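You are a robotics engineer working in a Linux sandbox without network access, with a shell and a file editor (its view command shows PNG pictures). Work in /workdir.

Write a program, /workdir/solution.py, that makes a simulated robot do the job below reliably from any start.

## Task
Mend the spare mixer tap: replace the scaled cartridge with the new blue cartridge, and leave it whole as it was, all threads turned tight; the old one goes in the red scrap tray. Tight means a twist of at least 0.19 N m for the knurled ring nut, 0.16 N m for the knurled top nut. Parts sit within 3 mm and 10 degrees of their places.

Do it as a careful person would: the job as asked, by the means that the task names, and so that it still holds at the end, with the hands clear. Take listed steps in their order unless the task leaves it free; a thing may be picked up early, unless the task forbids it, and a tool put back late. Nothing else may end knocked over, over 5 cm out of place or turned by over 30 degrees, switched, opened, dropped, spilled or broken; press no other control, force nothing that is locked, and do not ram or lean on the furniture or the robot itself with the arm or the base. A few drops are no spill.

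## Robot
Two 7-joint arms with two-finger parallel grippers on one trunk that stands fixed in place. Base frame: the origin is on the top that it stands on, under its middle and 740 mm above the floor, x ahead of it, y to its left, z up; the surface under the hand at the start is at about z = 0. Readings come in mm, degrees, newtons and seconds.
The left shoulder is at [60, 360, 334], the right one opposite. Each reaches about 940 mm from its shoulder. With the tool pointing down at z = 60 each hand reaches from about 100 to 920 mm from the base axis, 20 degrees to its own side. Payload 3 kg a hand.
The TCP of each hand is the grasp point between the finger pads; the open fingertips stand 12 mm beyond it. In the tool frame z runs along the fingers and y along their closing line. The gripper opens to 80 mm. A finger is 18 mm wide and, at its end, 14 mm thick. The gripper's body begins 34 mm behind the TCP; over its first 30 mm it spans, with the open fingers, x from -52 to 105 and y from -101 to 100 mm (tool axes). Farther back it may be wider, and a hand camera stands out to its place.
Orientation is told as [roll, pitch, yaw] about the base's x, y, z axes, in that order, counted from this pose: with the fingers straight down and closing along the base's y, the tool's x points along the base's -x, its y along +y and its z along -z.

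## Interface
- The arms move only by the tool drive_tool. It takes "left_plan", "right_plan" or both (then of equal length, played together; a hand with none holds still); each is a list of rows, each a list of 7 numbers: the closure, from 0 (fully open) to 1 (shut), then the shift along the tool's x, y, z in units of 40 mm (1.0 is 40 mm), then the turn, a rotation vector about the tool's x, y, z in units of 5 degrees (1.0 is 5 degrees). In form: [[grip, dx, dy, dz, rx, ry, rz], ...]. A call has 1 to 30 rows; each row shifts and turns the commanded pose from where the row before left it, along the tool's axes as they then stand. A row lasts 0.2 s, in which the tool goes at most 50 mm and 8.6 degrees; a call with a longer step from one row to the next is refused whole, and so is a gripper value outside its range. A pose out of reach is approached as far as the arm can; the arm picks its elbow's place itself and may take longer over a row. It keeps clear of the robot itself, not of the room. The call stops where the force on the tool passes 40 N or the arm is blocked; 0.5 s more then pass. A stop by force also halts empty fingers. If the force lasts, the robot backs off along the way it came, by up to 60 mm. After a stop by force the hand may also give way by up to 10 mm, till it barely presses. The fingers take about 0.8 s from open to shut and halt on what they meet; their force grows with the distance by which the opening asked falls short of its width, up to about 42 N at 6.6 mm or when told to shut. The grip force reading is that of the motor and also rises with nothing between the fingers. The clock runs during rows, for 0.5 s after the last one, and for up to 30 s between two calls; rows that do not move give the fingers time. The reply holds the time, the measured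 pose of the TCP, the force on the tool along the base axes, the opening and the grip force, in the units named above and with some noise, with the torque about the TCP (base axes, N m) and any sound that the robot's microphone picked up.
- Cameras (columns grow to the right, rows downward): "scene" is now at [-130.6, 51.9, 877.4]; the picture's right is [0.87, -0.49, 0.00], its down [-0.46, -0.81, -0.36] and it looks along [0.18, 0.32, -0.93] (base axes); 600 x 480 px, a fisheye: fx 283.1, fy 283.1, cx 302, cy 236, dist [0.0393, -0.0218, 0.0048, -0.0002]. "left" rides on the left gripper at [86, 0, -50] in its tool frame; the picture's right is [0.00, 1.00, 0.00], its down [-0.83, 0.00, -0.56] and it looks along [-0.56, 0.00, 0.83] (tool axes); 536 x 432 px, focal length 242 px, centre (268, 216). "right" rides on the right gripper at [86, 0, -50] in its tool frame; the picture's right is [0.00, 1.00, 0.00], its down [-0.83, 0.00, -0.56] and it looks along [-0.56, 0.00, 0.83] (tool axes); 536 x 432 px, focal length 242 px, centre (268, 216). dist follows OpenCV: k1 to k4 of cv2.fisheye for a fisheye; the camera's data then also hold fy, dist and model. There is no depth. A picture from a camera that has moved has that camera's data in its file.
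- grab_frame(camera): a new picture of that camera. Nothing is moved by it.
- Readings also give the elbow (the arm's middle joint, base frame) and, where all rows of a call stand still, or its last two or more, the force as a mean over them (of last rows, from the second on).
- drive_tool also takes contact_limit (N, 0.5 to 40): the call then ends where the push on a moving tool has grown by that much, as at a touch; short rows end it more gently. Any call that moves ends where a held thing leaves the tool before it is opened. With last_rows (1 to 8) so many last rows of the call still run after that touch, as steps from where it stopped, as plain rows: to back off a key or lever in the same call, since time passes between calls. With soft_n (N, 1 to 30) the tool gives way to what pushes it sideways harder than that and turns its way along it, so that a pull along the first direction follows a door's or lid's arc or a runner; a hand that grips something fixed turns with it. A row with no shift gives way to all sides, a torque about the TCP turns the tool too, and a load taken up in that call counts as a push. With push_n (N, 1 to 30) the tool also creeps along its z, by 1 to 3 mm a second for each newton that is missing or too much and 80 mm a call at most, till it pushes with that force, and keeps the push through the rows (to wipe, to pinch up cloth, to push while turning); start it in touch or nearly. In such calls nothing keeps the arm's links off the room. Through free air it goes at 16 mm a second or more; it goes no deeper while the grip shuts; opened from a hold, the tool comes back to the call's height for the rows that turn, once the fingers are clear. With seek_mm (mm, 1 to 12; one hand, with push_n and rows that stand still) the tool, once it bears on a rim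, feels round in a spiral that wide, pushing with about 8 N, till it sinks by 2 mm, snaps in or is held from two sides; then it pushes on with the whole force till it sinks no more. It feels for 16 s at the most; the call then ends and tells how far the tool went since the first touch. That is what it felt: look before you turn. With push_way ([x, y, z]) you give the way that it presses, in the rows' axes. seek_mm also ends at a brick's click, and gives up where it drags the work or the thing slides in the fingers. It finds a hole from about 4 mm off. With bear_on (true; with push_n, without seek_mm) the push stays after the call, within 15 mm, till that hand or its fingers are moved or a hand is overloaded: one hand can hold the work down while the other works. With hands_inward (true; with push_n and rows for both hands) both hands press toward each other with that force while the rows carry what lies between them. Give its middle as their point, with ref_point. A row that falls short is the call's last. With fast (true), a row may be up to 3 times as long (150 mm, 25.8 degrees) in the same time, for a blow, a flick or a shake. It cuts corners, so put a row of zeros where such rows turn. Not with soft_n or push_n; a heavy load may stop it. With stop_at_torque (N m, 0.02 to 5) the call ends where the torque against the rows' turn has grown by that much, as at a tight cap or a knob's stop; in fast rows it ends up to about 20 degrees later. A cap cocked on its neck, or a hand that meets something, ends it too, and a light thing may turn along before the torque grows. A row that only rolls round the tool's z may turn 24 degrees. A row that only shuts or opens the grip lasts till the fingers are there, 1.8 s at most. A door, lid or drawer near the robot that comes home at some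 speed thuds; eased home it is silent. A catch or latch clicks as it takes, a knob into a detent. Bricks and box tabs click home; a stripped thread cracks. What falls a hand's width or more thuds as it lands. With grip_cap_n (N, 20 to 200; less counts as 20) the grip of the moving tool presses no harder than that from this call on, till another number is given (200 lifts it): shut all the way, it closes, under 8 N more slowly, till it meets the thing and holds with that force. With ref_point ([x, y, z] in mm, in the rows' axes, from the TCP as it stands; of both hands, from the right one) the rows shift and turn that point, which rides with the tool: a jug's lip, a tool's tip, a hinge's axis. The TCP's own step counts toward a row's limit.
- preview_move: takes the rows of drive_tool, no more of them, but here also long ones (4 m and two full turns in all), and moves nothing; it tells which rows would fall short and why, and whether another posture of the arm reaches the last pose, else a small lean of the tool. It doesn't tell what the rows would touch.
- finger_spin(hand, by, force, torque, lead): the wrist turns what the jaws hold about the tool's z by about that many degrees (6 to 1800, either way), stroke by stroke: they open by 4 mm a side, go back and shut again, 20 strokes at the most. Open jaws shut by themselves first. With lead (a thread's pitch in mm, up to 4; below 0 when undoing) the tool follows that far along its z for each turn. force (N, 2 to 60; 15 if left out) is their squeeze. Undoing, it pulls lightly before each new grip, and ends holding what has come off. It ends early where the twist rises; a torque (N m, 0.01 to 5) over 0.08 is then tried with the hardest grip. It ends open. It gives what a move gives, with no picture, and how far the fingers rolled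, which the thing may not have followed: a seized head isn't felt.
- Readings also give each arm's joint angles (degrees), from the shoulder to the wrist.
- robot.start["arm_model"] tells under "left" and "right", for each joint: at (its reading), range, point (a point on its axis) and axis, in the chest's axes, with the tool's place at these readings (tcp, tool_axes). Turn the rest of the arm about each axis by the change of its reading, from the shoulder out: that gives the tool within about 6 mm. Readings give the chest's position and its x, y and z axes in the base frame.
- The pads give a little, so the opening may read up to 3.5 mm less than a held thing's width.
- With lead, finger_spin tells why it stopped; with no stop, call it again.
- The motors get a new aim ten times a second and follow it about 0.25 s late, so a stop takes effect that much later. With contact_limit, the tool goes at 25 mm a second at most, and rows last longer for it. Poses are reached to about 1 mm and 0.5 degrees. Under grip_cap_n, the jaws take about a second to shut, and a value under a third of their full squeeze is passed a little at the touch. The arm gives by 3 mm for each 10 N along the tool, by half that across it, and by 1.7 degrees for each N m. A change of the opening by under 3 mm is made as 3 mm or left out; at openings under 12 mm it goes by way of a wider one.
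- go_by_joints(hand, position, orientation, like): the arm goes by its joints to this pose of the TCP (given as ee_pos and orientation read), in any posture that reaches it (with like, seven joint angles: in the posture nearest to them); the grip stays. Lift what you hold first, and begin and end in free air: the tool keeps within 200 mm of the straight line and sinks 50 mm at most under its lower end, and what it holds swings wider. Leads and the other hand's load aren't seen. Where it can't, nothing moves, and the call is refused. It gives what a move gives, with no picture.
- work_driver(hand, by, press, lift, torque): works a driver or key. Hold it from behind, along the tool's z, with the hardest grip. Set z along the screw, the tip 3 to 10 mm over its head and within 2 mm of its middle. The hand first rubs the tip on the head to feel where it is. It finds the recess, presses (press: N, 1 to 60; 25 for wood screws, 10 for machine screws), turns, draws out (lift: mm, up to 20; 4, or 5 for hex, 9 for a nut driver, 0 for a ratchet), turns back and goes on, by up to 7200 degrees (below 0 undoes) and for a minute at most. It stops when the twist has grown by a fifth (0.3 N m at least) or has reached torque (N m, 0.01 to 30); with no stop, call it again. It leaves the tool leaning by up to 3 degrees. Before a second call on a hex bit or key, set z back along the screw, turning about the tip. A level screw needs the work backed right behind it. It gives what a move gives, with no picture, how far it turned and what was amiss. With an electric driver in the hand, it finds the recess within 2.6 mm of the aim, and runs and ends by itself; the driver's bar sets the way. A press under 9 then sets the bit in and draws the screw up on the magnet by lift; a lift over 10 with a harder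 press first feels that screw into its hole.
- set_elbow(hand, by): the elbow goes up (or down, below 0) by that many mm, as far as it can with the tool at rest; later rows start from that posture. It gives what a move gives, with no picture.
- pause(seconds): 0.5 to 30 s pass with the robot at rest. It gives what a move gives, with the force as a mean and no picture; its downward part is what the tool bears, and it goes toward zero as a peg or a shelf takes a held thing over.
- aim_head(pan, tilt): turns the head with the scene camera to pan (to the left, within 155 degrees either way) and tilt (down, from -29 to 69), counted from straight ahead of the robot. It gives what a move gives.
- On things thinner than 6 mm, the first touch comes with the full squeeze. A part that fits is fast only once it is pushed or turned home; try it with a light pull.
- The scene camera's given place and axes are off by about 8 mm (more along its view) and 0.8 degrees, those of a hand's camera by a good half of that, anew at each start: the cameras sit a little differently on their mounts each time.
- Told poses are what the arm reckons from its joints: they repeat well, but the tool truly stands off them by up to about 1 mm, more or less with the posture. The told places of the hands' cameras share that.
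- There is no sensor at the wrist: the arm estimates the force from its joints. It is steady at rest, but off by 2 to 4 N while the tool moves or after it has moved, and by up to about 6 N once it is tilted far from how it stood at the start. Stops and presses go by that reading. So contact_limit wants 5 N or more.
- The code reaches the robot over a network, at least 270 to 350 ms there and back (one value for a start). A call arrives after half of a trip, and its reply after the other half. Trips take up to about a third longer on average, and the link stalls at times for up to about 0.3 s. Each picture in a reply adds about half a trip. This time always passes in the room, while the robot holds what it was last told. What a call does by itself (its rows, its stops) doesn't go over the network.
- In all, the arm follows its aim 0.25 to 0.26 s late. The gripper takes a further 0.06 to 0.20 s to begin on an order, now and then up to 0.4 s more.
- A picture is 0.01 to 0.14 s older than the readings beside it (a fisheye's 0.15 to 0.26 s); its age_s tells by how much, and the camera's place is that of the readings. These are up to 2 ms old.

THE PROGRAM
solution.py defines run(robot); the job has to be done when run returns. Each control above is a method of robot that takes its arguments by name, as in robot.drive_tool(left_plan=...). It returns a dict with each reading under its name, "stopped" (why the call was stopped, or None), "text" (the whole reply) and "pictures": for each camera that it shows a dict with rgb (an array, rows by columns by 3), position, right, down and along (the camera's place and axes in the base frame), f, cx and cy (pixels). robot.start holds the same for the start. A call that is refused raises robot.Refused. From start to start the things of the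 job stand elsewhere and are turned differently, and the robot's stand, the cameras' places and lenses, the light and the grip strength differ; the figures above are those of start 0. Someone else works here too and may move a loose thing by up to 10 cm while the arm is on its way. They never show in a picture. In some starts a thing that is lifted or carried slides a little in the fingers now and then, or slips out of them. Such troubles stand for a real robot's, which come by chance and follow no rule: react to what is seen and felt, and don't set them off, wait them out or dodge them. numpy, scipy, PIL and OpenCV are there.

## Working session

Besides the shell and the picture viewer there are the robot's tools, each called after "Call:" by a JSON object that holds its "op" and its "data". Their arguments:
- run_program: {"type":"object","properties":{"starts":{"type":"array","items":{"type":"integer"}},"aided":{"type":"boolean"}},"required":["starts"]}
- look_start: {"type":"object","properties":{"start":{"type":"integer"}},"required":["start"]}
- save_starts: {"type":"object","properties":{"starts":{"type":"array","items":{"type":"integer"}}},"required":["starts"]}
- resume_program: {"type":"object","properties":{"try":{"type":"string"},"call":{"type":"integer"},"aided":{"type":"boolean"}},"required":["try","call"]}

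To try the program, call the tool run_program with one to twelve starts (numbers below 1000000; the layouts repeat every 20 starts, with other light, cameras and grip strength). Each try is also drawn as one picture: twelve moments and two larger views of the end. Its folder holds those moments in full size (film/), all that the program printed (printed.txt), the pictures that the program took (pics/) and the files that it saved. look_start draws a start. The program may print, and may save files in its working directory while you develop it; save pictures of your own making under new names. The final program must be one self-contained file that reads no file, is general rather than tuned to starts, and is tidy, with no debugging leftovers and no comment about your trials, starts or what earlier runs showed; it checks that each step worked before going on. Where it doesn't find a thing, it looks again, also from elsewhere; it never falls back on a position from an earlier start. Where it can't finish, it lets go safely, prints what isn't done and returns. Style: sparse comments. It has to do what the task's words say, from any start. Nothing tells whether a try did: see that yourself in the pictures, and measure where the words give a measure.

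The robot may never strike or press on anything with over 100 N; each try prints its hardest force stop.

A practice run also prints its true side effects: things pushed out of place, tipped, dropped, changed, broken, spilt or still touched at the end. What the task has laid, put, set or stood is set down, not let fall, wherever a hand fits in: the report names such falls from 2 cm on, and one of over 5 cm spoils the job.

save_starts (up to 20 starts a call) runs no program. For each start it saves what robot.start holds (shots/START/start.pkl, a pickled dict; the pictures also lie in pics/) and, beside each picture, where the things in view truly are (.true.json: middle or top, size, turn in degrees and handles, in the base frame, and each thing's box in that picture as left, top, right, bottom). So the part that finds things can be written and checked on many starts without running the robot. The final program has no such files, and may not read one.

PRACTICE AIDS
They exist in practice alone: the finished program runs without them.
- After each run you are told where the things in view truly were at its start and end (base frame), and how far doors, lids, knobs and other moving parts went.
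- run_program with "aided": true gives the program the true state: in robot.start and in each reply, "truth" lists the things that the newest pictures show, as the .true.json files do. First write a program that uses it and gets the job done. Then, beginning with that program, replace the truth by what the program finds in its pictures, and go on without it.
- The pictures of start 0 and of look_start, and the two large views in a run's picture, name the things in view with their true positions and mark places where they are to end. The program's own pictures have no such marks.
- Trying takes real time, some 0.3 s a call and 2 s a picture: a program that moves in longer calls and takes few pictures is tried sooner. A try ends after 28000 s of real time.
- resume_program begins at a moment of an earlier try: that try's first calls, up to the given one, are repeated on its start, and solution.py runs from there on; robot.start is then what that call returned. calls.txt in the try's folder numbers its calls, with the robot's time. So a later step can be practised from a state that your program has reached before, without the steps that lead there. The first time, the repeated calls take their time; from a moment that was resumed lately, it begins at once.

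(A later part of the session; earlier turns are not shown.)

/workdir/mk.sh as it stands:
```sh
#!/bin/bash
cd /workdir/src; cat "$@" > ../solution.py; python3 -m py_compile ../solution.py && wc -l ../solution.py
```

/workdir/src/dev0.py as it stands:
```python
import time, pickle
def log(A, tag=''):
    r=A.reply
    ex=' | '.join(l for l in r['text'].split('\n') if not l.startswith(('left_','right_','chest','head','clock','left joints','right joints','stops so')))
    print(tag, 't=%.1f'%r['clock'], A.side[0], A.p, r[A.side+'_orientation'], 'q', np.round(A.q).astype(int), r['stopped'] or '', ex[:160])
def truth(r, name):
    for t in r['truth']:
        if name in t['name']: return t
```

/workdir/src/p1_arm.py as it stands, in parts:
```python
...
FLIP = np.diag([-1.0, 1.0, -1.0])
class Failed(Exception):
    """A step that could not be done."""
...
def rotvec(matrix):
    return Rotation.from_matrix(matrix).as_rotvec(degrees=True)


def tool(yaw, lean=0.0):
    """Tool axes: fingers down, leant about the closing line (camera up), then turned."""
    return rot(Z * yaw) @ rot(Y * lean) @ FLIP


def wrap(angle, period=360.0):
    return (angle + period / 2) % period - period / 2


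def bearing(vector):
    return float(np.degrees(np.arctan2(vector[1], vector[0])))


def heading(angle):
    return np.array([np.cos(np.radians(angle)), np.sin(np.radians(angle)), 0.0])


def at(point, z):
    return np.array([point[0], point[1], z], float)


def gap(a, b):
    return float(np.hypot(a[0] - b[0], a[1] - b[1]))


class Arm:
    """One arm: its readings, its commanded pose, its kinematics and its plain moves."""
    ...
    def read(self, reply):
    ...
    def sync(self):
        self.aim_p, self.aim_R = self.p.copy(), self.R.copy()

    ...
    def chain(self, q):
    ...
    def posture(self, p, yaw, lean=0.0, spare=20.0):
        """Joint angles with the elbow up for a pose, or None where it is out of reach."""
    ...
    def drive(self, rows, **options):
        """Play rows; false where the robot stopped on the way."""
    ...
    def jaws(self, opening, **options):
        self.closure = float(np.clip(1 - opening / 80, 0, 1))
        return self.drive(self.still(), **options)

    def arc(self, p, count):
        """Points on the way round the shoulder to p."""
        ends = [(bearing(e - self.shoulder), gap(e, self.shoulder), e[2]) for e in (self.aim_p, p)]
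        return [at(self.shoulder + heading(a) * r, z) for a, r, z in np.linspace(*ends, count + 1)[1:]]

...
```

Call:
{"op": "run_program", "data": {"starts": [2], "aided": true}}

```text
start 2: the program ran to its end; ended at 38 s after 52 calls; force stops 0; side effects: none; picture: runs/017_start2/film.png
truly, at the start (base frame, mm): loose chrome lever middle [282.0, 385.0, 125.0], turned -90.0 degrees; chrome dome middle [282.0, 345.0, 103.0], turned -90.0 degrees; knurled top nut middle [282.0, 345.0, 141.0], turned -90.0 degrees; mend scrap top [282.0, 585.0, 4.0], turned -90.0 degrees; vent tube middle [462.0, 83.0, 51.0], turned 90.0 degrees; vent tube middle [462.0, 145.0, 51.0], turned 90.0 degrees; vent tube middle [462.0, 207.0, 51.0], turned 90.0 degrees; vent stand middle [462.0, 145.0, 23.0], turned -90.0 degrees; baby bottle leaflet middle [631.0, -105.0, 133.0], turned -90.0 degrees; yellow baby bottle middle [357.0, 117.0, 55.0], turned -50.0 degrees; tap leaflet middle [628.0, 493.0, 133.0], turned -90.0 degrees; green baby bottle middle [357.0, 200.0, 55.0], turned -70.0 degrees; red scrap tray middle [282.0, 585.0, 13.0], turned -90.0 degrees
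truly, at the end (base frame, mm): blue cartridge middle [161.0, 576.0, 36.0], turned 18.0 degrees; loose chrome lever middle [282.0, 385.0, 125.0], turned -90.0 degrees; chrome dome middle [282.0, 345.0, 103.0], turned -90.0 degrees; knurled top nut middle [282.0, 345.0, 141.0], turned -90.0 degrees; mend scrap top [282.0, 585.0, 4.0], turned -90.0 degrees; vent tube middle [462.0, 207.0, 51.0], turned 90.0 degrees; green baby bottle middle [357.0, 200.0, 55.0], turned -70.0 degrees; vent tube middle [462.0, 145.0, 51.0], turned 90.0 degrees; yellow hood middle [247.0, 207.0, 23.0], turned 90.0 degrees; yellow baby bottle middle [357.0, 117.0, 55.0], turned -50.0 degrees; vent stand middle [462.0, 145.0, 23.0], turned -90.0 degrees; vent tube middle [462.0, 83.0, 51.0], turned 90.0 degrees; pink collar middle [247.0, 129.0, 10.0], turned 90.0 degrees; teat middle [247.0, 51.0, 19.0], turned 90.0 degrees; tap leaflet middle [628.0, 493.0, 133.0], turned -90.0 degrees; red scrap tray middle [282.0, 585.0, 13.0], turned -90.0 degrees
 t=5.3 r [359.9 299.6 229.6] [0.1, 0.1, 72.5] q [65 37  1 80  0 63 -7]  
 t=8.9 l [ 60.1 904.3 322.4] [0.0, 0.1, 89.9] q [-84   0  -6 120   0  60   0]  
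   z 112 .....................
   z 150 .....................
   z 175 ....................x
   z 200 ........xxxxxxxxxxxxx
   z 240 ..xxxxxxxxxxxxxxxxxxx
 t=12.8 l [-185.9 1036.5  251.3] [-0.1, 0.1, 109.9] q [-108   35   -2   80    2   65   -1]  
   z 112 .....................
   z 150 .....................
   z 175 .....................
   z 200 ........xxxxxxxxxxxxx
   z 240 ..xxxxxxxxxxxxxxxxxxx
 t=15.9 l [-352.7  949.1  251. ] [-0.1, 0.1, 125.0] q [-123   35   -2   80    2   65   -1]  
   z 112 .....................
   z 150 .....................
   z 175 .....................
   z 200 .....................
   z 240 ........xxxxxxxxxxxxx
 t=18.9 l [-490.9  821.2  251.7] [0.0, 0.1, 139.9] q [-138   35   -3   80    2   65   -1]  
   z 112 .....................
   z 150 .....................
   z 175 .....................
   z 200 .....................
   z 240 .....................
 t=22.7 l [-591.6  664.9  251.2] [0.3, 0.1, 155.0] q [-152   35   -3   80    2   65   -1]  
   z 112 .....................
   z 150 .....................
   z 175 .....................
   z 200 .....................
   z 240 .....................
 t=26.6 l [-425.3  766.1  323.7] [0.0, -0.1, 140.0] q [-140   15    0  100    0   65    0]  
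   z 112 .....................
   z 150 .....................
   z 175 .....................
   z 200 .....................
   z 240 .....................
 t=33.4 r [359.8 299.7 230. ] [-0.1, 0.0, 72.5] q [ 31  49  50  78 -38  71  12]  
   z 112 .....................
   z 150 .....................
   z 175 .....................
   z 200 .....................
   z 240 .....................
 t=36.5 r [359.8 299.6 229.7] [0.0, 0.0, 72.5] q [ 23  61  70  76 -56  80  18]  
   z 112 .....................
   z 150 .....................
   z 175 .....................
   z 200 .....................
   z 240 .....................
```

```bash
cd /workdir && head -32 runs/017_start2/printed.txt | cut -c1-130; ls runs/017_start2/pics
```

```text
 t=5.3 r [359.9 299.6 229.6] [0.1, 0.1, 72.5] q [65 37  1 80  0 63 -7]  
 t=8.9 l [ 60.1 904.3 322.4] [0.0, 0.1, 89.9] q [-84   0  -6 120   0  60   0]  
   z 112 .....................
   z 150 .....................
   z 175 ....................x
   z 200 ........xxxxxxxxxxxxx
   z 240 ..xxxxxxxxxxxxxxxxxxx
 t=12.8 l [-185.9 1036.5  251.3] [-0.1, 0.1, 109.9] q [-108   35   -2   80    2   65   -1]  
   z 112 .....................
   z 150 .....................
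   z 175 .....................
   z 200 ........xxxxxxxxxxxxx
   z 240 ..xxxxxxxxxxxxxxxxxxx
 t=15.9 l [-352.7  949.1  251. ] [-0.1, 0.1, 125.0] q [-123   35   -2   80    2   65   -1]  
   z 112 .....................
   z 150 .....................
   z 175 .....................
   z 200 .....................
   z 240 ........xxxxxxxxxxxxx
 t=18.9 l [-490.9  821.2  251.7] [0.0, 0.1, 139.9] q [-138   35   -3   80    2   65   -1]  
   z 112 .....................
   z 150 .....................
   z 175 .....................
   z 200 .....................
   z 240 .....................
 t=22.7 l [-591.6  664.9  251.2] [0.3, 0.1, 155.0] q [-152   35   -3   80    2   65   -1]  
   z 112 .....................
   z 150 .....................
   z 175 .....................
   z 200 .....................
   z 240 .....................
 t=26.6 l [-425.3  766.1  323.7] [0.0, -0.1, 140.0] q [-140   15    0  100    0   65    0]  
000_left.json
000_left.png
000_right.json
000_right.png
000_scene.json
000_scene.png
045_scene.json
045_scene.png
```

View /workdir/runs/017_start2/pics/045_scene.png

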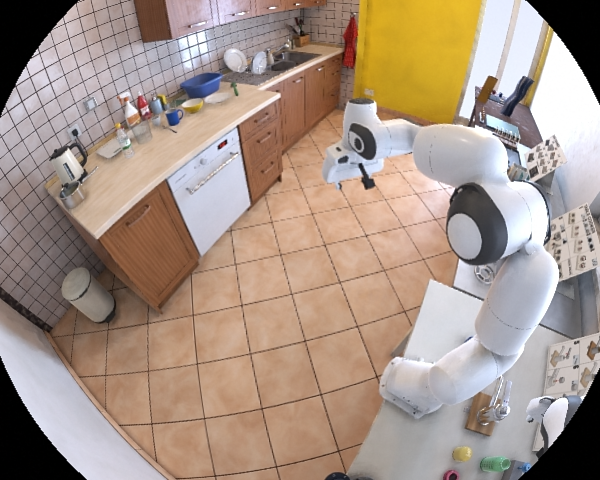

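```bash
cd /workdir
python3 - <<'E'
s=open('/workdir/src/p1_arm.py').read()
a=s.index("    def arc(self")
s=s[:a]+'''    def can(self, poses):
        """Whether the robot expects to get through these poses, clear of itself."""
        p, R, rows = self.aim_p, self.aim_R, []
        for goal_p, goal_R in poses:
            rows.append([self.closure, *map(float, R.T @ (goal_p - p) / 40), *map(float, rotvec(R.T @ goal_R) / 5)])
            p, R = goal_p, goal_R
        return "fall short" not in self.robot.preview_move(**{f"{self.side}_plan": rows})["text"]

    def take_posture(self, q):
        p, R = self.chain(np.array(q, float))[:2]
        angles = Rotation.from_matrix(R @ FLIP).as_euler("xyz", degrees=True)
        self.read(self.robot.go_by_joints(hand=self.side, position=p.tolist(), orientation=angles.tolist(),
                                          like=[float(v) for v in q]))
        self.sync()

    def route(self, p, yaw, lean=0.0, height=0.0):
        """Poses that rise to height, go round the shoulder and come down on the goal."""
        q = self.posture(p, yaw, lean, spare=5)
        if q is None:
            raise Failed("a pose is out of reach")
        sweep = bearing(p - self.shoulder) - bearing(self.aim_p - self.shoulder)
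        turn = sweep - (q[6] - self.q[6]) * self.sense
        turn += wrap(yaw - self.yaw - turn)
        start, yaw0, lean0 = at(self.aim_p, max(self.aim_p[2], height)), self.yaw, self.lean
        poses = [(start, tool(yaw0, lean0))]
        count = int(max(gap(start, p), abs(np.radians(sweep)) * gap(p, self.shoulder)) / 40) + 1
        if max(abs(lean), abs(lean0)) < 1 and abs(turn) > 8 * count + 20:
            poses = [(start, tool(yaw0 + part)) for part in np.linspace(0, turn - sweep, 3)]
            yaw0, lean0, turn = yaw0 + turn - sweep, 0.0, sweep
        count = max(count, int(np.hypot(turn, lean - lean0) / 8) + 1)
        first = [bearing(start - self.shoulder), gap(start, self.shoulder), start[2], yaw0, lean0]
        last = [bearing(p - self.shoulder), gap(p, self.shoulder), max(p[2], height), yaw0 + turn, lean]
        for azimuth, radius, z, *angles in np.linspace(first, last, count + 1)[1:]:
            poses.append((at(self.shoulder + heading(azimuth) * radius, z), tool(*angles)))
        return poses + [(p, tool(yaw, lean))]

    def swing(self, p, yaw, lean=0.0, height=0.0):
        return self.drive(self.rows(self.route(p, yaw, lean, height), 49)) and np.linalg.norm(self.p - p) < 4
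'''
open('/workdir/src/p1_arm.py','w').write(s)
E
cat > src/x1.py <<'E'
def run(robot):
    L,R=Arm(robot,'left'),Arm(robot,'right')
    tap=np.array(truth(robot.start,'top nut')['centre'])
    T={}; shots=[]
    def shot(A,tag):
        r=robot.grab_frame(camera=A.side)
        for t in r['truth']: T[t['name']+(str(t['centre']) if 'vent tube' in t['name'] or 'teat' in t['name'] else '')]=t
        pic=r['pictures'][A.side]; A.read(r)
        shots.append(dict(tag=tag,side=A.side,pic=pic,reply={k:v for k,v in r.items() if k not in('pictures','truth')}))
    def st(A,az,rad=430,z=400,lean=25,tw=0):
        ok=A.swing(at(A.shoulder+heading(az)*rad,z),az-tw,lean,380)
        if not ok or 'leant' in A.reply['text']: log(A,'st')
        shot(A,'wide')
    st(R,10)
    for az in (-40,0,35,70): st(L,az)
    c=np.array(T['blue cartridge']['centre'])
    far=gap(c,R.shoulder)>790
    if far:
        az=bearing(c-L.shoulder)
        for z,lean in ((220,40),(130,35)):
            if not L.swing(at(c,z),az,lean,0): log(L,'cart')
            shot(L,'cart')
    L.swing(at(L.shoulder+heading(125)*520,380),125,0,330); L.take_posture([-140,15,0,110,0,55,0])
    for az in (38,66): st(R,az)
    az=bearing(tap-R.shoulder)
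    R.swing(at(R.shoulder+heading(55)*500,300),az-85,0,300)
    for tw in (85,0,-90,-180):
        if not R.swing(at(tap,230),az-tw,0,230): log(R,'ring')
        shot(R,'ring')
    R.jaws(30); shot(R,'pads'); R.jaws(80)
    if not far:
        az=bearing(c-R.shoulder)
        for tw in (-160,-100,-40,20,80):
            if R.can(R.route(at(c,165),az-tw,0,170)):
                if not R.swing(at(c,165),az-tw,0,170): log(R,'cart')
                shot(R,'cart')
            else: print('no',tw)
    pickle.dump(dict(shots=shots,truth=T,start={k:v for k,v in robot.start.items() if k!='pictures'}),open('data.pkl','wb'))
E
./mk.sh p1_arm.py dev0.py x1.py
```

```text
234 ../solution.py
```

Call:
{"op": "run_program", "data": {"starts": [20,22,23,24,27,28,29,30,31,33,36,38], "aided": true}}

```text
start 20: the program crashed; ended at 3 s after 2 calls; force stops 0; side effects: none; picture: runs/018_start20/film.png
truly, at the start (base frame, mm): blue cartridge middle [309.0, 180.0, 36.0], turned 177.0 degrees; loose chrome lever middle [232.0, 35.0, 125.0], turned -90.0 degrees; chrome dome middle [232.0, -5.0, 103.0], turned -90.0 degrees; knurled top nut middle [232.0, -5.0, 141.0], turned -90.0 degrees; mend scrap top [88.0, 142.0, 4.0], turned 17.0 degrees; vent tube middle [412.0, -143.0, 51.0], turned 90.0 degrees; tap leaflet middle [520.0, 120.0, 133.0], turned -94.0 degrees; vent tube middle [412.0, -205.0, 51.0], turned 90.0 degrees; vent tube middle [412.0, -267.0, 51.0], turned 90.0 degrees; vent stand middle [412.0, -205.0, 23.0], turned -90.0 degrees; green baby bottle middle [307.0, -150.0, 55.0], turned -70.0 degrees; yellow baby bottle middle [307.0, -233.0, 55.0], turned -50.0 degrees
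truly, at the end (base frame, mm): blue cartridge middle [309.0, 180.0, 36.0], turned 177.0 degrees; loose chrome lever middle [232.0, 35.0, 125.0], turned -90.0 degrees; chrome dome middle [232.0, -5.0, 103.0], turned -90.0 degrees; knurled top nut middle [232.0, -5.0, 141.0], turned -90.0 degrees; mend scrap top [88.0, 142.0, 4.0], turned 17.0 degrees; vent tube middle [412.0, -267.0, 51.0], turned 90.0 degrees; vent tube middle [412.0, -205.0, 51.0], turned 90.0 degrees; tap leaflet middle [520.0, 120.0, 133.0], turned -94.0 degrees; vent tube middle [412.0, -143.0, 51.0], turned 90.0 degrees; baby bottle leaflet middle [581.0, -455.0, 133.0], turned -90.0 degrees; vent stand middle [412.0, -205.0, 23.0], turned -90.0 degrees; yellow baby bottle middle [307.0, -233.0, 55.0], turned -50.0 degrees; green baby bottle middle [307.0, -150.0, 55.0], turned -70.0 degrees
Traceback (most recent call last):
  File "solution.py", line 210, in run
    st(R,10)
    ~~^^^^^^
  File "solution.py", line 209, in st
    shot(A,'wide')
    ~~~~^^^^^^^^^^
  File "solution.py", line 204, in shot
    pic=r['pictures'][A.side]; A.read(r)
                               ~~~~~~^^^
  File "solution.py", line 69, in read
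    self.p = get("ee_pos")
             ~~~^^^^^^^^^^
  File "solution.py", line 67, in get
    return np.array(reply[f"{self.side}_{name}"], float)
                    ~~~~~^^^^^^^^^^^^^^^^^^^^^^^
KeyError: 'right_ee_pos'

start 22: the program crashed; ended at 3 s after 2 calls; force stops 0; side effects: none; picture: runs/018_start22/film.png
truly, at the start (base frame, mm): loose chrome lever middle [282.0, 385.0, 125.0], turned -90.0 degrees; chrome dome middle [282.0, 345.0, 103.0], turned -90.0 degrees; knurled top nut middle [282.0, 345.0, 141.0], turned -90.0 degrees; mend scrap top [282.0, 585.0, 4.0], turned -90.0 degrees; vent tube middle [462.0, 83.0, 51.0], turned 90.0 degrees; vent tube middle [462.0, 145.0, 51.0], turned 90.0 degrees; vent tube middle [462.0, 207.0, 51.0], turned 90.0 degrees; yellow baby bottle middle [357.0, 117.0, 55.0], turned -50.0 degrees; tap leaflet middle [628.0, 493.0, 133.0], turned -90.0 degrees; vent stand middle [462.0, 145.0, 23.0], turned -90.0 degrees; baby bottle leaflet middle [631.0, -105.0, 133.0], turned -90.0 degrees; green baby bottle middle [357.0, 200.0, 55.0], turned -70.0 degrees; red scrap tray middle [282.0, 585.0, 13.0], turned -90.0 degrees; yellow hood middle [247.0, 207.0, 23.0], turned 90.0 degrees; bottle holder middle [357.0, -105.0, 16.0], turned -90.0 degrees; green hood middle [247.0, -27.0, 23.0], turned 90.0 degrees
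truly, at the end (base frame, mm): loose chrome lever middle [282.0, 385.0, 125.0], turned -90.0 degrees; chrome dome middle [282.0, 345.0, 103.0], turned -90.0 degrees; knurled top nut middle [282.0, 345.0, 141.0], turned -90.0 degrees; mend scrap top [282.0, 585.0, 4.0], turned -90.0 degrees; vent tube middle [462.0, 207.0, 51.0], turned 90.0 degrees; pink baby bottle middle [357.0, -330.0, 55.0], turned -90.0 degrees; tap leaflet middle [628.0, 493.0, 133.0], turned -90.0 degrees; baby bottle leaflet middle [631.0, -105.0, 133.0], turned -90.0 degrees; green baby bottle middle [357.0, 200.0, 55.0], turned -70.0 degrees; vent tube middle [462.0, 145.0, 51.0], turned 90.0 degrees; red scrap tray middle [282.0, 585.0, 13.0], turned -90.0 degrees; yellow hood middle [247.0, 207.0, 23.0], turned 90.0 degrees; bottle holder middle [357.0, -105.0, 16.0], turned -90.0 degrees; yellow baby bottle middle [357.0, 117.0, 55.0], turned -50.0 degrees; vent stand middle [462.0, 145.0, 23.0], turned -90.0 degrees
Traceback (most recent call last):
  File "solution.py", line 210, in run
    st(R,10)
    ~~^^^^^^
  File "solution.py", line 209, in st
    shot(A,'wide')
    ~~~~^^^^^^^^^^
  File "solution.py", line 204, in shot
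    pic=r['pictures'][A.side]; A.read(r)
                               ~~~~~~^^^
  File "solution.py", line 69, in read
    self.p = get("ee_pos")
             ~~~^^^^^^^^^^
  File "solution.py", line 67, in get
    return np.array(reply[f"{self.side}_{name}"], float)
                    ~~~~~^^^^^^^^^^^^^^^^^^^^^^^
KeyError: 'right_ee_pos'

start 23: the program crashed; ended at 3 s after 2 calls; force stops 0; side effects: none; picture: runs/018_start23/film.png
truly, at the start (base frame, mm): blue cartridge middle [389.0, -26.0, 36.0], turned -111.0 degrees; loose chrome lever middle [282.0, 85.0, 125.0], turned -90.0 degrees; chrome dome middle [282.0, 45.0, 103.0], turned -90.0 degrees; knurled top nut middle [282.0, 45.0, 141.0], turned -90.0 degrees; mend scrap top [282.0, 285.0, 4.0], turned -90.0 degrees; vent tube middle [462.0, -93.0, 51.0], turned 90.0 degrees; vent tube middle [462.0, -155.0, 51.0], turned 90.0 degrees; vent tube middle [462.0, -217.0, 51.0], turned 90.0 degrees; tap leaflet middle [559.0, 237.0, 133.0], turned -83.0 degrees; vent stand middle [462.0, -155.0, 23.0], turned -90.0 degrees; green baby bottle middle [357.0, -100.0, 55.0], turned -70.0 degrees; yellow baby bottle middle [357.0, -183.0, 55.0], turned -50.0 degrees; baby bottle leaflet middle [631.0, -405.0, 133.0], turned -90.0 degrees; red scrap tray middle [282.0, 285.0, 13.0], turned -90.0 degrees; pan support middle [347.0, 600.0, 22.0], turned -70.0 degrees
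truly, at the end (base frame, mm): blue cartridge middle [389.0, -26.0, 36.0], turned -111.0 degrees; loose chrome lever middle [282.0, 85.0, 125.0], turned -90.0 degrees; chrome dome middle [282.0, 45.0, 103.0], turned -90.0 degrees; knurled top nut middle [282.0, 45.0, 141.0], turned -90.0 degrees; mend scrap top [282.0, 285.0, 4.0], turned -90.0 degrees; tap leaflet middle [559.0, 237.0, 133.0], turned -83.0 degrees; vent tube middle [462.0, -217.0, 51.0], turned 90.0 degrees; vent tube middle [462.0, -155.0, 51.0], turned 90.0 degrees; baby bottle leaflet middle [631.0, -405.0, 133.0], turned -90.0 degrees; vent tube middle [462.0, -93.0, 51.0], turned 90.0 degrees; yellow baby bottle middle [357.0, -183.0, 55.0], turned -50.0 degrees; red scrap tray middle [282.0, 285.0, 13.0], turned -90.0 degrees; vent stand middle [462.0, -155.0, 23.0], turned -90.0 degrees; green baby bottle middle [357.0, -100.0, 55.0], turned -70.0 degrees; bottle holder middle [357.0, -405.0, 16.0], turned -90.0 degrees; pan support middle [347.0, 600.0, 22.0], turned -70.0 degrees
Traceback (most recent call last):
  File "solution.py", line 210, in run
    st(R,10)
    ~~^^^^^^
  File "solution.py", line 209, in st
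    shot(A,'wide')
    ~~~~^^^^^^^^^^
  File "solution.py", line 204, in shot
    pic=r['pictures'][A.side]; A.read(r)
                               ~~~~~~^^^
  File "solution.py", line 69, in read
    self.p = get("ee_pos")
             ~~~^^^^^^^^^^
  File "solution.py", line 67, in get
    return np.array(reply[f"{self.side}_{name}"], float)
                    ~~~~~^^^^^^^^^^^^^^^^^^^^^^^
KeyError: 'right_ee_pos'

start 24: the program crashed; ended at 3 s after 2 calls; force stops 0; side effects: none; picture: runs/018_start24/film.png
truly, at the start (base frame, mm): blue cartridge middle [370.0, 187.0, 36.0], turned 107.0 degrees; loose chrome lever middle [282.0, 135.0, 125.0], turned -90.0 degrees; chrome dome middle [282.0, 95.0, 103.0], turned -90.0 degrees; knurled top nut middle [282.0, 95.0, 141.0], turned -90.0 degrees; mend scrap top [198.0, 279.0, 4.0], turned 81.0 degrees; vent tube middle [462.0, -43.0, 51.0], turned 90.0 degrees; vent tube middle [462.0, -105.0, 51.0], turned 90.0 degrees; tap leaflet middle [616.0, 197.0, 133.0], turned -88.0 degrees; vent tube middle [462.0, -167.0, 51.0], turned 90.0 degrees; vent stand middle [462.0, -105.0, 23.0], turned -90.0 degrees; green baby bottle middle [357.0, -50.0, 55.0], turned -70.0 degrees; yellow baby bottle middle [357.0, -133.0, 55.0], turned -50.0 degrees; yellow hood middle [247.0, -43.0, 23.0], turned 90.0 degrees; pan support middle [347.0, 650.0, 22.0], turned -70.0 degrees
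truly, at the end (base frame, mm): blue cartridge middle [370.0, 187.0, 36.0], turned 107.0 degrees; loose chrome lever middle [282.0, 135.0, 125.0], turned -90.0 degrees; chrome dome middle [282.0, 95.0, 103.0], turned -90.0 degrees; knurled top nut middle [282.0, 95.0, 141.0], turned -90.0 degrees; mend scrap top [198.0, 279.0, 4.0], turned 81.0 degrees; vent tube middle [462.0, -167.0, 51.0], turned 90.0 degrees; baby bottle leaflet middle [631.0, -355.0, 133.0], turned -90.0 degrees; vent tube middle [462.0, -105.0, 51.0], turned 90.0 degrees; yellow baby bottle middle [357.0, -133.0, 55.0], turned -50.0 degrees; vent tube middle [462.0, -43.0, 51.0], turned 90.0 degrees; bottle holder middle [357.0, -355.0, 16.0], turned -90.0 degrees; vent stand middle [462.0, -105.0, 23.0], turned -90.0 degrees; pan support middle [347.0, 650.0, 22.0], turned -70.0 degrees; green hood middle [247.0, -277.0, 23.0], turned 90.0 degrees; green baby bottle middle [357.0, -50.0, 55.0], turned -70.0 degrees
Traceback (most recent call last):
  File "solution.py", line 210, in run
    st(R,10)
    ~~^^^^^^
  File "solution.py", line 209, in st
    shot(A,'wide')
    ~~~~^^^^^^^^^^
  File "solution.py", line 204, in shot
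    pic=r['pictures'][A.side]; A.read(r)
                               ~~~~~~^^^
  File "solution.py", line 69, in read
    self.p = get("ee_pos")
             ~~~^^^^^^^^^^
  File "solution.py", line 67, in get
    return np.array(reply[f"{self.side}_{name}"], float)
                    ~~~~~^^^^^^^^^^^^^^^^^^^^^^^
KeyError: 'right_ee_pos'

start 27: the program crashed; ended at 3 s after 2 calls; force stops 0; side effects: none; picture: runs/018_start27/film.png
truly, at the start (base frame, mm): blue cartridge middle [384.0, 281.0, 36.0], turned 162.0 degrees; loose chrome lever middle [282.0, 385.0, 125.0], turned -90.0 degrees; chrome dome middle [282.0, 345.0, 103.0], turned -90.0 degrees; knurled top nut middle [282.0, 345.0, 141.0], turned -90.0 degrees; vent tube middle [462.0, 83.0, 51.0], turned 90.0 degrees; baby bottle leaflet middle [631.0, -105.0, 133.0], turned -90.0 degrees; vent tube middle [462.0, 145.0, 51.0], turned 90.0 degrees; vent tube middle [462.0, 207.0, 51.0], turned 90.0 degrees; tap leaflet middle [560.0, 505.0, 133.0], turned -82.0 degrees; vent stand middle [462.0, 145.0, 23.0], turned -90.0 degrees; yellow baby bottle middle [357.0, 117.0, 55.0], turned -50.0 degrees; bottle holder middle [357.0, -105.0, 16.0], turned -90.0 degrees; green baby bottle middle [357.0, 200.0, 55.0], turned -70.0 degrees; green hood middle [247.0, -27.0, 23.0], turned 90.0 degrees; teat middle [247.0, 51.0, 19.0], turned 90.0 degrees; teat middle [247.0, -105.0, 19.0], turned 90.0 degrees
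truly, at the end (base frame, mm): blue cartridge middle [384.0, 281.0, 36.0], turned 162.0 degrees; loose chrome lever middle [282.0, 385.0, 125.0], turned -90.0 degrees; chrome dome middle [282.0, 345.0, 103.0], turned -90.0 degrees; knurled top nut middle [282.0, 345.0, 141.0], turned -90.0 degrees; tap leaflet middle [560.0, 505.0, 133.0], turned -82.0 degrees; pink baby bottle middle [357.0, -330.0, 55.0], turned -90.0 degrees; baby bottle leaflet middle [631.0, -105.0, 133.0], turned -90.0 degrees; bottle holder middle [357.0, -105.0, 16.0], turned -90.0 degrees
Traceback (most recent call last):
  File "solution.py", line 210, in run
    st(R,10)
    ~~^^^^^^
  File "solution.py", line 209, in st
    shot(A,'wide')
    ~~~~^^^^^^^^^^
  File "solution.py", line 204, in shot
    pic=r['pictures'][A.side]; A.read(r)
                               ~~~~~~^^^
  File "solution.py", line 69, in read
    self.p = get("ee_pos")
             ~~~^^^^^^^^^^
  File "solution.py", line 67, in get
    return np.array(reply[f"{self.side}_{name}"], float)
                    ~~~~~^^^^^^^^^^^^^^^^^^^^^^^
KeyError: 'right_ee_pos'

start 28: the program crashed; ended at 3 s after 2 calls; force stops 0; side effects: none; picture: runs/018_start28/film.png
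truly, at the start (base frame, mm): blue cartridge middle [103.0, 178.0, 36.0], turned -69.0 degrees; loose chrome lever middle [232.0, 85.0, 125.0], turned -90.0 degrees; chrome dome middle [232.0, 45.0, 103.0], turned -90.0 degrees; knurled top nut middle [232.0, 45.0, 141.0], turned -90.0 degrees; mend scrap top [232.0, 285.0, 4.0], turned -90.0 degrees; pan support middle [297.0, 600.0, 22.0], turned -70.0 degrees; tap leaflet middle [472.0, 177.0, 133.0], turned -103.0 degrees; vent tube middle [412.0, -93.0, 51.0], turned 90.0 degrees; red scrap tray middle [232.0, 285.0, 13.0], turned -90.0 degrees; vent tube middle [412.0, -155.0, 51.0], turned 90.0 degrees; vent tube middle [412.0, -217.0, 51.0], turned 90.0 degrees; vent stand middle [412.0, -155.0, 23.0], turned -90.0 degrees
truly, at the end (base frame, mm): blue cartridge middle [103.0, 178.0, 36.0], turned -69.0 degrees; loose chrome lever middle [232.0, 85.0, 125.0], turned -90.0 degrees; chrome dome middle [232.0, 45.0, 103.0], turned -90.0 degrees; knurled top nut middle [232.0, 45.0, 141.0], turned -90.0 degrees; mend scrap top [232.0, 285.0, 4.0], turned -90.0 degrees; vent tube middle [412.0, -217.0, 51.0], turned 90.0 degrees; baby bottle leaflet middle [581.0, -405.0, 133.0], turned -90.0 degrees; vent tube middle [412.0, -155.0, 51.0], turned 90.0 degrees; pan support middle [297.0, 600.0, 22.0], turned -70.0 degrees; vent tube middle [412.0, -93.0, 51.0], turned 90.0 degrees; red scrap tray middle [232.0, 285.0, 13.0], turned -90.0 degrees; tap leaflet middle [472.0, 177.0, 133.0], turned -103.0 degrees; vent stand middle [412.0, -155.0, 23.0], turned -90.0 degrees; yellow baby bottle middle [307.0, -183.0, 55.0], turned -50.0 degrees; green baby bottle middle [307.0, -100.0, 55.0], turned -70.0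 degrees; bottle holder middle [307.0, -405.0, 16.0], turned -90.0 degrees
Traceback (most recent call last):
  File "solution.py", line 210, in run
    st(R,10)
    ~~^^^^^^
  File "solution.py", line 209, in st
    shot(A,'wide')
    ~~~~^^^^^^^^^^
  File "solution.py", line 204, in shot
    pic=r['pictures'][A.side]; A.read(r)
                               ~~~~~~^^^
  File "solution.py", line 69, in read
    self.p = get("ee_pos")
             ~~~^^^^^^^^^^
  File "solution.py", line 67, in get
    return np.array(reply[f"{self.side}_{name}"], float)
                    ~~~~~^^^^^^^^^^^^^^^^^^^^^^^
KeyError: 'right_ee_pos'

start 29: the program crashed; ended at 3 s after 2 calls; force stops 0; side effects: none; picture: runs/018_start29/film.png
truly, at the start (base frame, mm): blue cartridge middle [140.0, 72.0, 36.0], turned -87.0 degrees; loose chrome lever middle [282.0, 85.0, 125.0], turned -90.0 degrees; chrome dome middle [282.0, 45.0, 103.0], turned -90.0 degrees; knurled top nut middle [282.0, 45.0, 141.0], turned -90.0 degrees; mend scrap top [282.0, 285.0, 4.0], turned -90.0 degrees; pan support middle [347.0, 600.0, 22.0], turned -70.0 degrees; vent tube middle [462.0, -93.0, 51.0], turned 90.0 degrees; vent tube middle [462.0, -155.0, 51.0], turned 90.0 degrees; tap leaflet middle [567.0, 177.0, 133.0], turned -105.0 degrees; vent tube middle [462.0, -217.0, 51.0], turned 90.0 degrees; red scrap tray middle [282.0, 285.0, 13.0], turned -90.0 degrees; vent stand middle [462.0, -155.0, 23.0], turned -90.0 degrees; green baby bottle middle [357.0, -100.0, 55.0], turned -70.0 degrees
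truly, at the end (base frame, mm): blue cartridge middle [140.0, 72.0, 36.0], turned -87.0 degrees; loose chrome lever middle [282.0, 85.0, 125.0], turned -90.0 degrees; chrome dome middle [282.0, 45.0, 103.0], turned -90.0 degrees; knurled top nut middle [282.0, 45.0, 141.0], turned -90.0 degrees; mend scrap top [282.0, 285.0, 4.0], turned -90.0 degrees; vent tube middle [462.0, -217.0, 51.0], turned 90.0 degrees; vent tube middle [462.0, -155.0, 51.0], turned 90.0 degrees; pan support middle [347.0, 600.0, 22.0], turned -70.0 degrees; baby bottle leaflet middle [631.0, -405.0, 133.0], turned -90.0 degrees; vent tube middle [462.0, -93.0, 51.0], turned 90.0 degrees; tap leaflet middle [567.0, 177.0, 133.0], turned -105.0 degrees; yellow baby bottle middle [357.0, -183.0, 55.0], turned -50.0 degrees; vent stand middle [462.0, -155.0, 23.0], turned -90.0 degrees; red scrap tray middle [282.0, 285.0, 13.0], turned -90.0 degrees; green baby bottle middle [357.0, -100.0, 55.0], turned -70.0 degrees; bottle holder middle [357.0, -405.0, 16.0], turned -90.0 degrees
Traceback (most recent call last):
  File "solution.py", line 210, in run
    st(R,10)
    ~~^^^^^^
  File "solution.py", line 209, in st
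    shot(A,'wide')
    ~~~~^^^^^^^^^^
  File "solution.py", line 204, in shot
    pic=r['pictures'][A.side]; A.read(r)
                               ~~~~~~^^^
  File "solution.py", line 69, in read
    self.p = get("ee_pos")
             ~~~^^^^^^^^^^
  File "solution.py", line 67, in get
    return np.array(reply[f"{self.side}_{name}"], float)
                    ~~~~~^^^^^^^^^^^^^^^^^^^^^^^
KeyError: 'right_ee_pos'

start 30: the program crashed; ended at 5 s after 2 calls; force stops 0; side effects: none; picture: runs/018_start30/film.png
truly, at the start (base frame, mm): blue cartridge middle [199.0, 222.0, 36.0], turned -51.0 degrees; loose chrome lever middle [232.0, 135.0, 125.0], turned -90.0 degrees; chrome dome middle [232.0, 95.0, 103.0], turned -90.0 degrees; knurled top nut middle [232.0, 95.0, 141.0], turned -90.0 degrees; mend scrap top [232.0, 335.0, 4.0], turned -90.0 degrees; tap leaflet middle [580.0, 278.0, 133.0], turned -89.0 degrees; vent tube middle [412.0, -43.0, 51.0], turned 90.0 degrees; vent tube middle [412.0, -105.0, 51.0], turned 90.0 degrees; vent tube middle [412.0, -167.0, 51.0], turned 90.0 degrees; vent stand middle [412.0, -105.0, 23.0], turned -90.0 degrees; pan support middle [297.0, 650.0, 22.0], turned -70.0 degrees; green baby bottle middle [307.0, -50.0, 55.0], turned -70.0 degrees
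truly, at the end (base frame, mm): blue cartridge middle [199.0, 222.0, 36.0], turned -51.0 degrees; loose chrome lever middle [232.0, 135.0, 125.0], turned -90.0 degrees; chrome dome middle [232.0, 95.0, 103.0], turned -90.0 degrees; knurled top nut middle [232.0, 95.0, 141.0], turned -90.0 degrees; mend scrap top [232.0, 335.0, 4.0], turned -90.0 degrees; baby bottle leaflet middle [581.0, -355.0, 133.0], turned -90.0 degrees; vent tube middle [412.0, -167.0, 51.0], turned 90.0 degrees; vent tube middle [412.0, -105.0, 51.0], turned 90.0 degrees; vent tube middle [412.0, -43.0, 51.0], turned 90.0 degrees; yellow baby bottle middle [307.0, -133.0, 55.0], turned -50.0 degrees; vent stand middle [412.0, -105.0, 23.0], turned -90.0 degrees; bottle holder middle [307.0, -355.0, 16.0], turned -90.0 degrees; pan support middle [297.0, 650.0, 22.0], turned -70.0 degrees
Traceback (most recent call last):
  File "solution.py", line 210, in run
    st(R,10)
    ~~^^^^^^
  File "solution.py", line 209, in st
    shot(A,'wide')
    ~~~~^^^^^^^^^^
  File "solution.py", line 204, in shot
    pic=r['pictures'][A.side]; A.read(r)
                               ~~~~~~^^^
  File "solution.py", line 69, in read
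    self.p = get("ee_pos")
             ~~~^^^^^^^^^^
  File "solution.py", line 67, in get
    return np.array(reply[f"{self.side}_{name}"], float)
                    ~~~~~^^^^^^^^^^^^^^^^^^^^^^^
KeyError: 'right_ee_pos'

start 31: the program crashed; ended at 3 s after 2 calls; force stops 0; side effects: none; picture: runs/018_start31/film.png
truly, at the start (base frame, mm): blue cartridge middle [164.0, 231.0, 36.0], turned 19.0 degrees; loose chrome lever middle [282.0, 85.0, 125.0], turned -90.0 degrees; chrome dome middle [282.0, 45.0, 103.0], turned -90.0 degrees; knurled top nut middle [282.0, 45.0, 141.0], turned -90.0 degrees; mend scrap top [282.0, 285.0, 4.0], turned -90.0 degrees; vent tube middle [462.0, -93.0, 51.0], turned 90.0 degrees; tap leaflet middle [625.0, 74.0, 133.0], turned -91.0 degrees; vent tube middle [462.0, -155.0, 51.0], turned 90.0 degrees; vent tube middle [462.0, -217.0, 51.0], turned 90.0 degrees; vent stand middle [462.0, -155.0, 23.0], turned -90.0 degrees; green baby bottle middle [357.0, -100.0, 55.0], turned -70.0 degrees; pan support middle [347.0, 600.0, 22.0], turned -70.0 degrees; yellow baby bottle middle [357.0, -183.0, 55.0], turned -50.0 degrees
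truly, at the end (base frame, mm): blue cartridge middle [164.0, 231.0, 36.0], turned 19.0 degrees; loose chrome lever middle [282.0, 85.0, 125.0], turned -90.0 degrees; chrome dome middle [282.0, 45.0, 103.0], turned -90.0 degrees; knurled top nut middle [282.0, 45.0, 141.0], turned -90.0 degrees; mend scrap top [282.0, 285.0, 4.0], turned -90.0 degrees; vent tube middle [462.0, -217.0, 51.0], turned 90.0 degrees; vent tube middle [462.0, -155.0, 51.0], turned 90.0 degrees; baby bottle leaflet middle [631.0, -405.0, 133.0], turned -90.0 degrees; vent tube middle [462.0, -93.0, 51.0], turned 90.0 degrees; yellow baby bottle middle [357.0, -183.0, 55.0], turned -50.0 degrees; vent stand middle [462.0, -155.0, 23.0], turned -90.0 degrees; pan support middle [347.0, 600.0, 22.0], turned -70.0 degrees; green baby bottle middle [357.0, -100.0, 55.0], turned -70.0 degrees; bottle holder middle [357.0, -405.0, 16.0], turned -90.0 degrees; green hood middle [247.0, -327.0, 23.0], turned 90.0 degrees
Traceback (most recent call last):
  File "solution.py", line 210, in run
    st(R,10)
    ~~^^^^^^
  File "solution.py", line 209, in st
    shot(A,'wide')
    ~~~~^^^^^^^^^^
  File "solution.py", line 204, in shot
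    pic=r['pictures'][A.side]; A.read(r)
                               ~~~~~~^^^
  File "solution.py", line 69, in read
    self.p = get("ee_pos")
             ~~~^^^^^^^^^^
  File "solution.py", line 67, in get
    return np.array(reply[f"{self.side}_{name}"], float)
                    ~~~~~^^^^^^^^^^^^^^^^^^^^^^^
KeyError: 'right_ee_pos'

start 33: the program crashed; ended at 3 s after 2 calls; force stops 0; side effects: none; picture: runs/018_start33/film.png
truly, at the start (base frame, mm): loose chrome lever middle [282.0, 385.0, 125.0], turned -90.0 degrees; chrome dome middle [282.0, 345.0, 103.0], turned -90.0 degrees; knurled top nut middle [282.0, 345.0, 141.0], turned -90.0 degrees; mend scrap top [282.0, 585.0, 4.0], turned -90.0 degrees; vent tube middle [462.0, 83.0, 51.0], turned 90.0 degrees; vent tube middle [462.0, 145.0, 51.0], turned 90.0 degrees; baby bottle leaflet middle [631.0, -105.0, 133.0], turned -90.0 degrees; vent tube middle [462.0, 207.0, 51.0], turned 90.0 degrees; tap leaflet middle [512.0, 494.0, 133.0], turned -75.0 degrees; yellow baby bottle middle [357.0, 117.0, 55.0], turned -50.0 degrees; vent stand middle [462.0, 145.0, 23.0], turned -90.0 degrees; green baby bottle middle [357.0, 200.0, 55.0], turned -70.0 degrees; bottle holder middle [357.0, -105.0, 16.0], turned -90.0 degrees; green hood middle [247.0, -27.0, 23.0], turned 90.0 degrees; teat middle [247.0, 51.0, 19.0], turned 90.0 degrees; pink collar middle [247.0, 129.0, 10.0], turned 90.0 degrees
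truly, at the end (base frame, mm): loose chrome lever middle [282.0, 385.0, 125.0], turned -90.0 degrees; chrome dome middle [282.0, 345.0, 103.0], turned -90.0 degrees; knurled top nut middle [282.0, 345.0, 141.0], turned -90.0 degrees; mend scrap top [282.0, 585.0, 4.0], turned -90.0 degrees; tap leaflet middle [512.0, 494.0, 133.0], turned -75.0 degrees; pink baby bottle middle [357.0, -330.0, 55.0], turned -90.0 degrees; baby bottle leaflet middle [631.0, -105.0, 133.0], turned -90.0 degrees; red scrap tray middle [282.0, 585.0, 13.0], turned -90.0 degrees; bottle holder middle [357.0, -105.0, 16.0], turned -90.0 degrees
Traceback (most recent call last):
  File "solution.py", line 210, in run
    st(R,10)
    ~~^^^^^^
  File "solution.py", line 209, in st
    shot(A,'wide')
    ~~~~^^^^^^^^^^
  File "solution.py", line 204, in shot
    pic=r['pictures'][A.side]; A.read(r)
                               ~~~~~~^^^
  File "solution.py", line 69, in read
    self.p = get("ee_pos")
             ~~~^^^^^^^^^^
  File "solution.py", line 67, in get
    return np.array(reply[f"{self.side}_{name}"], float)
                    ~~~~~^^^^^^^^^^^^^^^^^^^^^^^
KeyError: 'right_ee_pos'

start 36: the program crashed; ended at 2 s after 2 calls; force stops 0; side effects: none; picture: runs/018_start36/film.png
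truly, at the start (base frame, mm): blue cartridge middle [380.0, -20.0, 36.0], turned -36.0 degrees; loose chrome lever middle [282.0, 85.0, 125.0], turned -90.0 degrees; chrome dome middle [282.0, 45.0, 103.0], turned -90.0 degrees; knurled top nut middle [282.0, 45.0, 141.0], turned -90.0 degrees; mend scrap top [151.0, 208.0, 4.0], turned 8.0 degrees; vent tube middle [462.0, -93.0, 51.0], turned 90.0 degrees; vent tube middle [462.0, -155.0, 51.0], turned 90.0 degrees; tap leaflet middle [534.0, 196.0, 133.0], turned -90.0 degrees; vent tube middle [462.0, -217.0, 51.0], turned 90.0 degrees; vent stand middle [462.0, -155.0, 23.0], turned -90.0 degrees; green baby bottle middle [357.0, -100.0, 55.0], turned -70.0 degrees; yellow baby bottle middle [357.0, -183.0, 55.0], turned -50.0 degrees
truly, at the end (base frame, mm): blue cartridge middle [380.0, -20.0, 36.0], turned -36.0 degrees; loose chrome lever middle [282.0, 85.0, 125.0], turned -90.0 degrees; chrome dome middle [282.0, 45.0, 103.0], turned -90.0 degrees; knurled top nut middle [282.0, 45.0, 141.0], turned -90.0 degrees; mend scrap top [151.0, 208.0, 4.0], turned 8.0 degrees; vent tube middle [462.0, -217.0, 51.0], turned 90.0 degrees; vent tube middle [462.0, -155.0, 51.0], turned 90.0 degrees; tap leaflet middle [534.0, 196.0, 133.0], turned -90.0 degrees; baby bottle leaflet middle [631.0, -405.0, 133.0], turned -90.0 degrees; vent tube middle [462.0, -93.0, 51.0], turned 90.0 degrees; yellow baby bottle middle [357.0, -183.0, 55.0], turned -50.0 degrees; vent stand middle [462.0, -155.0, 23.0], turned -90.0 degrees; green baby bottle middle [357.0, -100.0, 55.0], turned -70.0 degrees; bottle holder middle [357.0, -405.0, 16.0], turned -90.0 degrees; green hood middle [247.0, -327.0, 23.0], turned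 90.0 degrees
Traceback (most recent call last):
  File "solution.py", line 210, in run
    st(R,10)
    ~~^^^^^^
  File "solution.py", line 209, in st
    shot(A,'wide')
    ~~~~^^^^^^^^^^
  File "solution.py", line 204, in shot
    pic=r['pictures'][A.side]; A.read(r)
                               ~~~~~~^^^
  File "solution.py", line 69, in read
    self.p = get("ee_pos")
             ~~~^^^^^^^^^^
  File "solution.py", line 67, in get
    return np.array(reply[f"{self.side}_{name}"], float)
                    ~~~~~^^^^^^^^^^^^^^^^^^^^^^^
KeyError: 'right_ee_pos'

start 38: the program crashed; ended at 3 s after 2 calls; force stops 0; side effects: none; picture: runs/018_start38/film.png
truly, at the start (base frame, mm): blue cartridge middle [228.0, 262.0, 36.0], turned -125.0 degrees; loose chrome lever middle [232.0, 35.0, 125.0], turned -90.0 degrees; chrome dome middle [232.0, -5.0, 103.0], turned -90.0 degrees; knurled top nut middle [232.0, -5.0, 141.0], turned -90.0 degrees; mend scrap top [212.0, 157.0, 4.0], turned -4.0 degrees; tap leaflet middle [562.0, 29.0, 133.0], turned -88.0 degrees; vent tube middle [412.0, -143.0, 51.0], turned 90.0 degrees; vent tube middle [412.0, -205.0, 51.0], turned 90.0 degrees; vent tube middle [412.0, -267.0, 51.0], turned 90.0 degrees; pan support middle [297.0, 550.0, 22.0], turned -70.0 degrees; vent stand middle [412.0, -205.0, 23.0], turned -90.0 degrees; green baby bottle middle [307.0, -150.0, 55.0], turned -70.0 degrees; baby bottle leaflet middle [581.0, -455.0, 133.0], turned -90.0 degrees; yellow baby bottle middle [307.0, -233.0, 55.0], turned -50.0 degrees
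truly, at the end (base frame, mm): blue cartridge middle [228.0, 262.0, 36.0], turned -125.0 degrees; loose chrome lever middle [232.0, 35.0, 125.0], turned -90.0 degrees; chrome dome middle [232.0, -5.0, 103.0], turned -90.0 degrees; knurled top nut middle [232.0, -5.0, 141.0], turned -90.0 degrees; mend scrap top [212.0, 157.0, 4.0], turned -4.0 degrees; vent tube middle [412.0, -267.0, 51.0], turned 90.0 degrees; vent tube middle [412.0, -205.0, 51.0], turned 90.0 degrees; vent tube middle [412.0, -143.0, 51.0], turned 90.0 degrees; baby bottle leaflet middle [581.0, -455.0, 133.0], turned -90.0 degrees; pan support middle [297.0, 550.0, 22.0], turned -70.0 degrees; vent stand middle [412.0, -205.0, 23.0], turned -90.0 degrees; yellow baby bottle middle [307.0, -233.0, 55.0], turned -50.0 degrees; green baby bottle middle [307.0, -150.0, 55.0], turned -70.0 degrees
Traceback (most recent call last):
  File "solution.py", line 210, in run
    st(R,10)
    ~~^^^^^^
  File "solution.py", line 209, in st
    shot(A,'wide')
    ~~~~^^^^^^^^^^
  File "solution.py", line 204, in shot
    pic=r['pictures'][A.side]; A.read(r)
                               ~~~~~~^^^
  File "solution.py", line 69, in read
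    self.p = get("ee_pos")
             ~~~^^^^^^^^^^
  File "solution.py", line 67, in get
    return np.array(reply[f"{self.side}_{name}"], float)
                    ~~~~~^^^^^^^^^^^^^^^^^^^^^^^
KeyError: 'right_ee_pos'
```

```bash
cd /workdir; ls runs/018_start20; du -sh runs; df -h . | tail -1
```

```text
calls.txt
film
film.png
pics
printed.txt
solution.py
212M	runs
/dev/vda        252G  1.6G   80G   2% /
```

```bash
cd /workdir && rm -rf runs/018_* && sed -i "s/; A.read(r)$//; s/reply={k:v for k,v in r.items() if k not in('pictures','truth')}/reply={k:v for k,v in A.reply.items() if k not in('pictures','truth')}/" src/x1.py && ./mk.sh p1_arm.py dev0.py x1.py
```

```text
234 ../solution.py
```

Call:
{"op": "run_program", "data": {"starts": [33], "aided": true}}

```text
start 33: the program ran to its end; ended at 53 s after 32 calls; force stops 0; side effects: none; picture: runs/019_start33/film.png
truly, at the start (base frame, mm): loose chrome lever middle [282.0, 385.0, 125.0], turned -90.0 degrees; chrome dome middle [282.0, 345.0, 103.0], turned -90.0 degrees; knurled top nut middle [282.0, 345.0, 141.0], turned -90.0 degrees; mend scrap top [282.0, 585.0, 4.0], turned -90.0 degrees; vent tube middle [462.0, 83.0, 51.0], turned 90.0 degrees; vent tube middle [462.0, 145.0, 51.0], turned 90.0 degrees; baby bottle leaflet middle [631.0, -105.0, 133.0], turned -90.0 degrees; vent tube middle [462.0, 207.0, 51.0], turned 90.0 degrees; tap leaflet middle [512.0, 494.0, 133.0], turned -75.0 degrees; yellow baby bottle middle [357.0, 117.0, 55.0], turned -50.0 degrees; vent stand middle [462.0, 145.0, 23.0], turned -90.0 degrees; green baby bottle middle [357.0, 200.0, 55.0], turned -70.0 degrees; bottle holder middle [357.0, -105.0, 16.0], turned -90.0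 degrees; green hood middle [247.0, -27.0, 23.0], turned 90.0 degrees; teat middle [247.0, 51.0, 19.0], turned 90.0 degrees; pink collar middle [247.0, 129.0, 10.0], turned 90.0 degrees
truly, at the end (base frame, mm): blue cartridge middle [123.0, 561.0, 36.0], turned -54.0 degrees; loose chrome lever middle [282.0, 385.0, 125.0], turned -90.0 degrees; chrome dome middle [282.0, 345.0, 103.0], turned -90.0 degrees; knurled top nut middle [282.0, 345.0, 141.0], turned -90.0 degrees; green baby bottle middle [357.0, 200.0, 55.0], turned -70.0 degrees; yellow hood middle [247.0, 207.0, 23.0], turned 90.0 degrees; vent tube middle [462.0, 207.0, 51.0], turned 90.0 degrees; yellow baby bottle middle [357.0, 117.0, 55.0], turned -50.0 degrees; tap leaflet middle [512.0, 494.0, 133.0], turned -75.0 degrees; vent tube middle [462.0, 145.0, 51.0], turned 90.0 degrees; pink collar middle [247.0, 129.0, 10.0], turned 90.0 degrees; red scrap tray middle [282.0, 585.0, 13.0], turned -90.0 degrees; vent stand middle [462.0, 145.0, 23.0], turned -90.0 degrees; vent tube middle [462.0, 83.0, 51.0], turned 90.0 degrees; teat middle [247.0, 51.0, 19.0], turned 90.0 degrees; green hood middle [247.0, -27.0, 23.0], turned 90.0 degrees
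```

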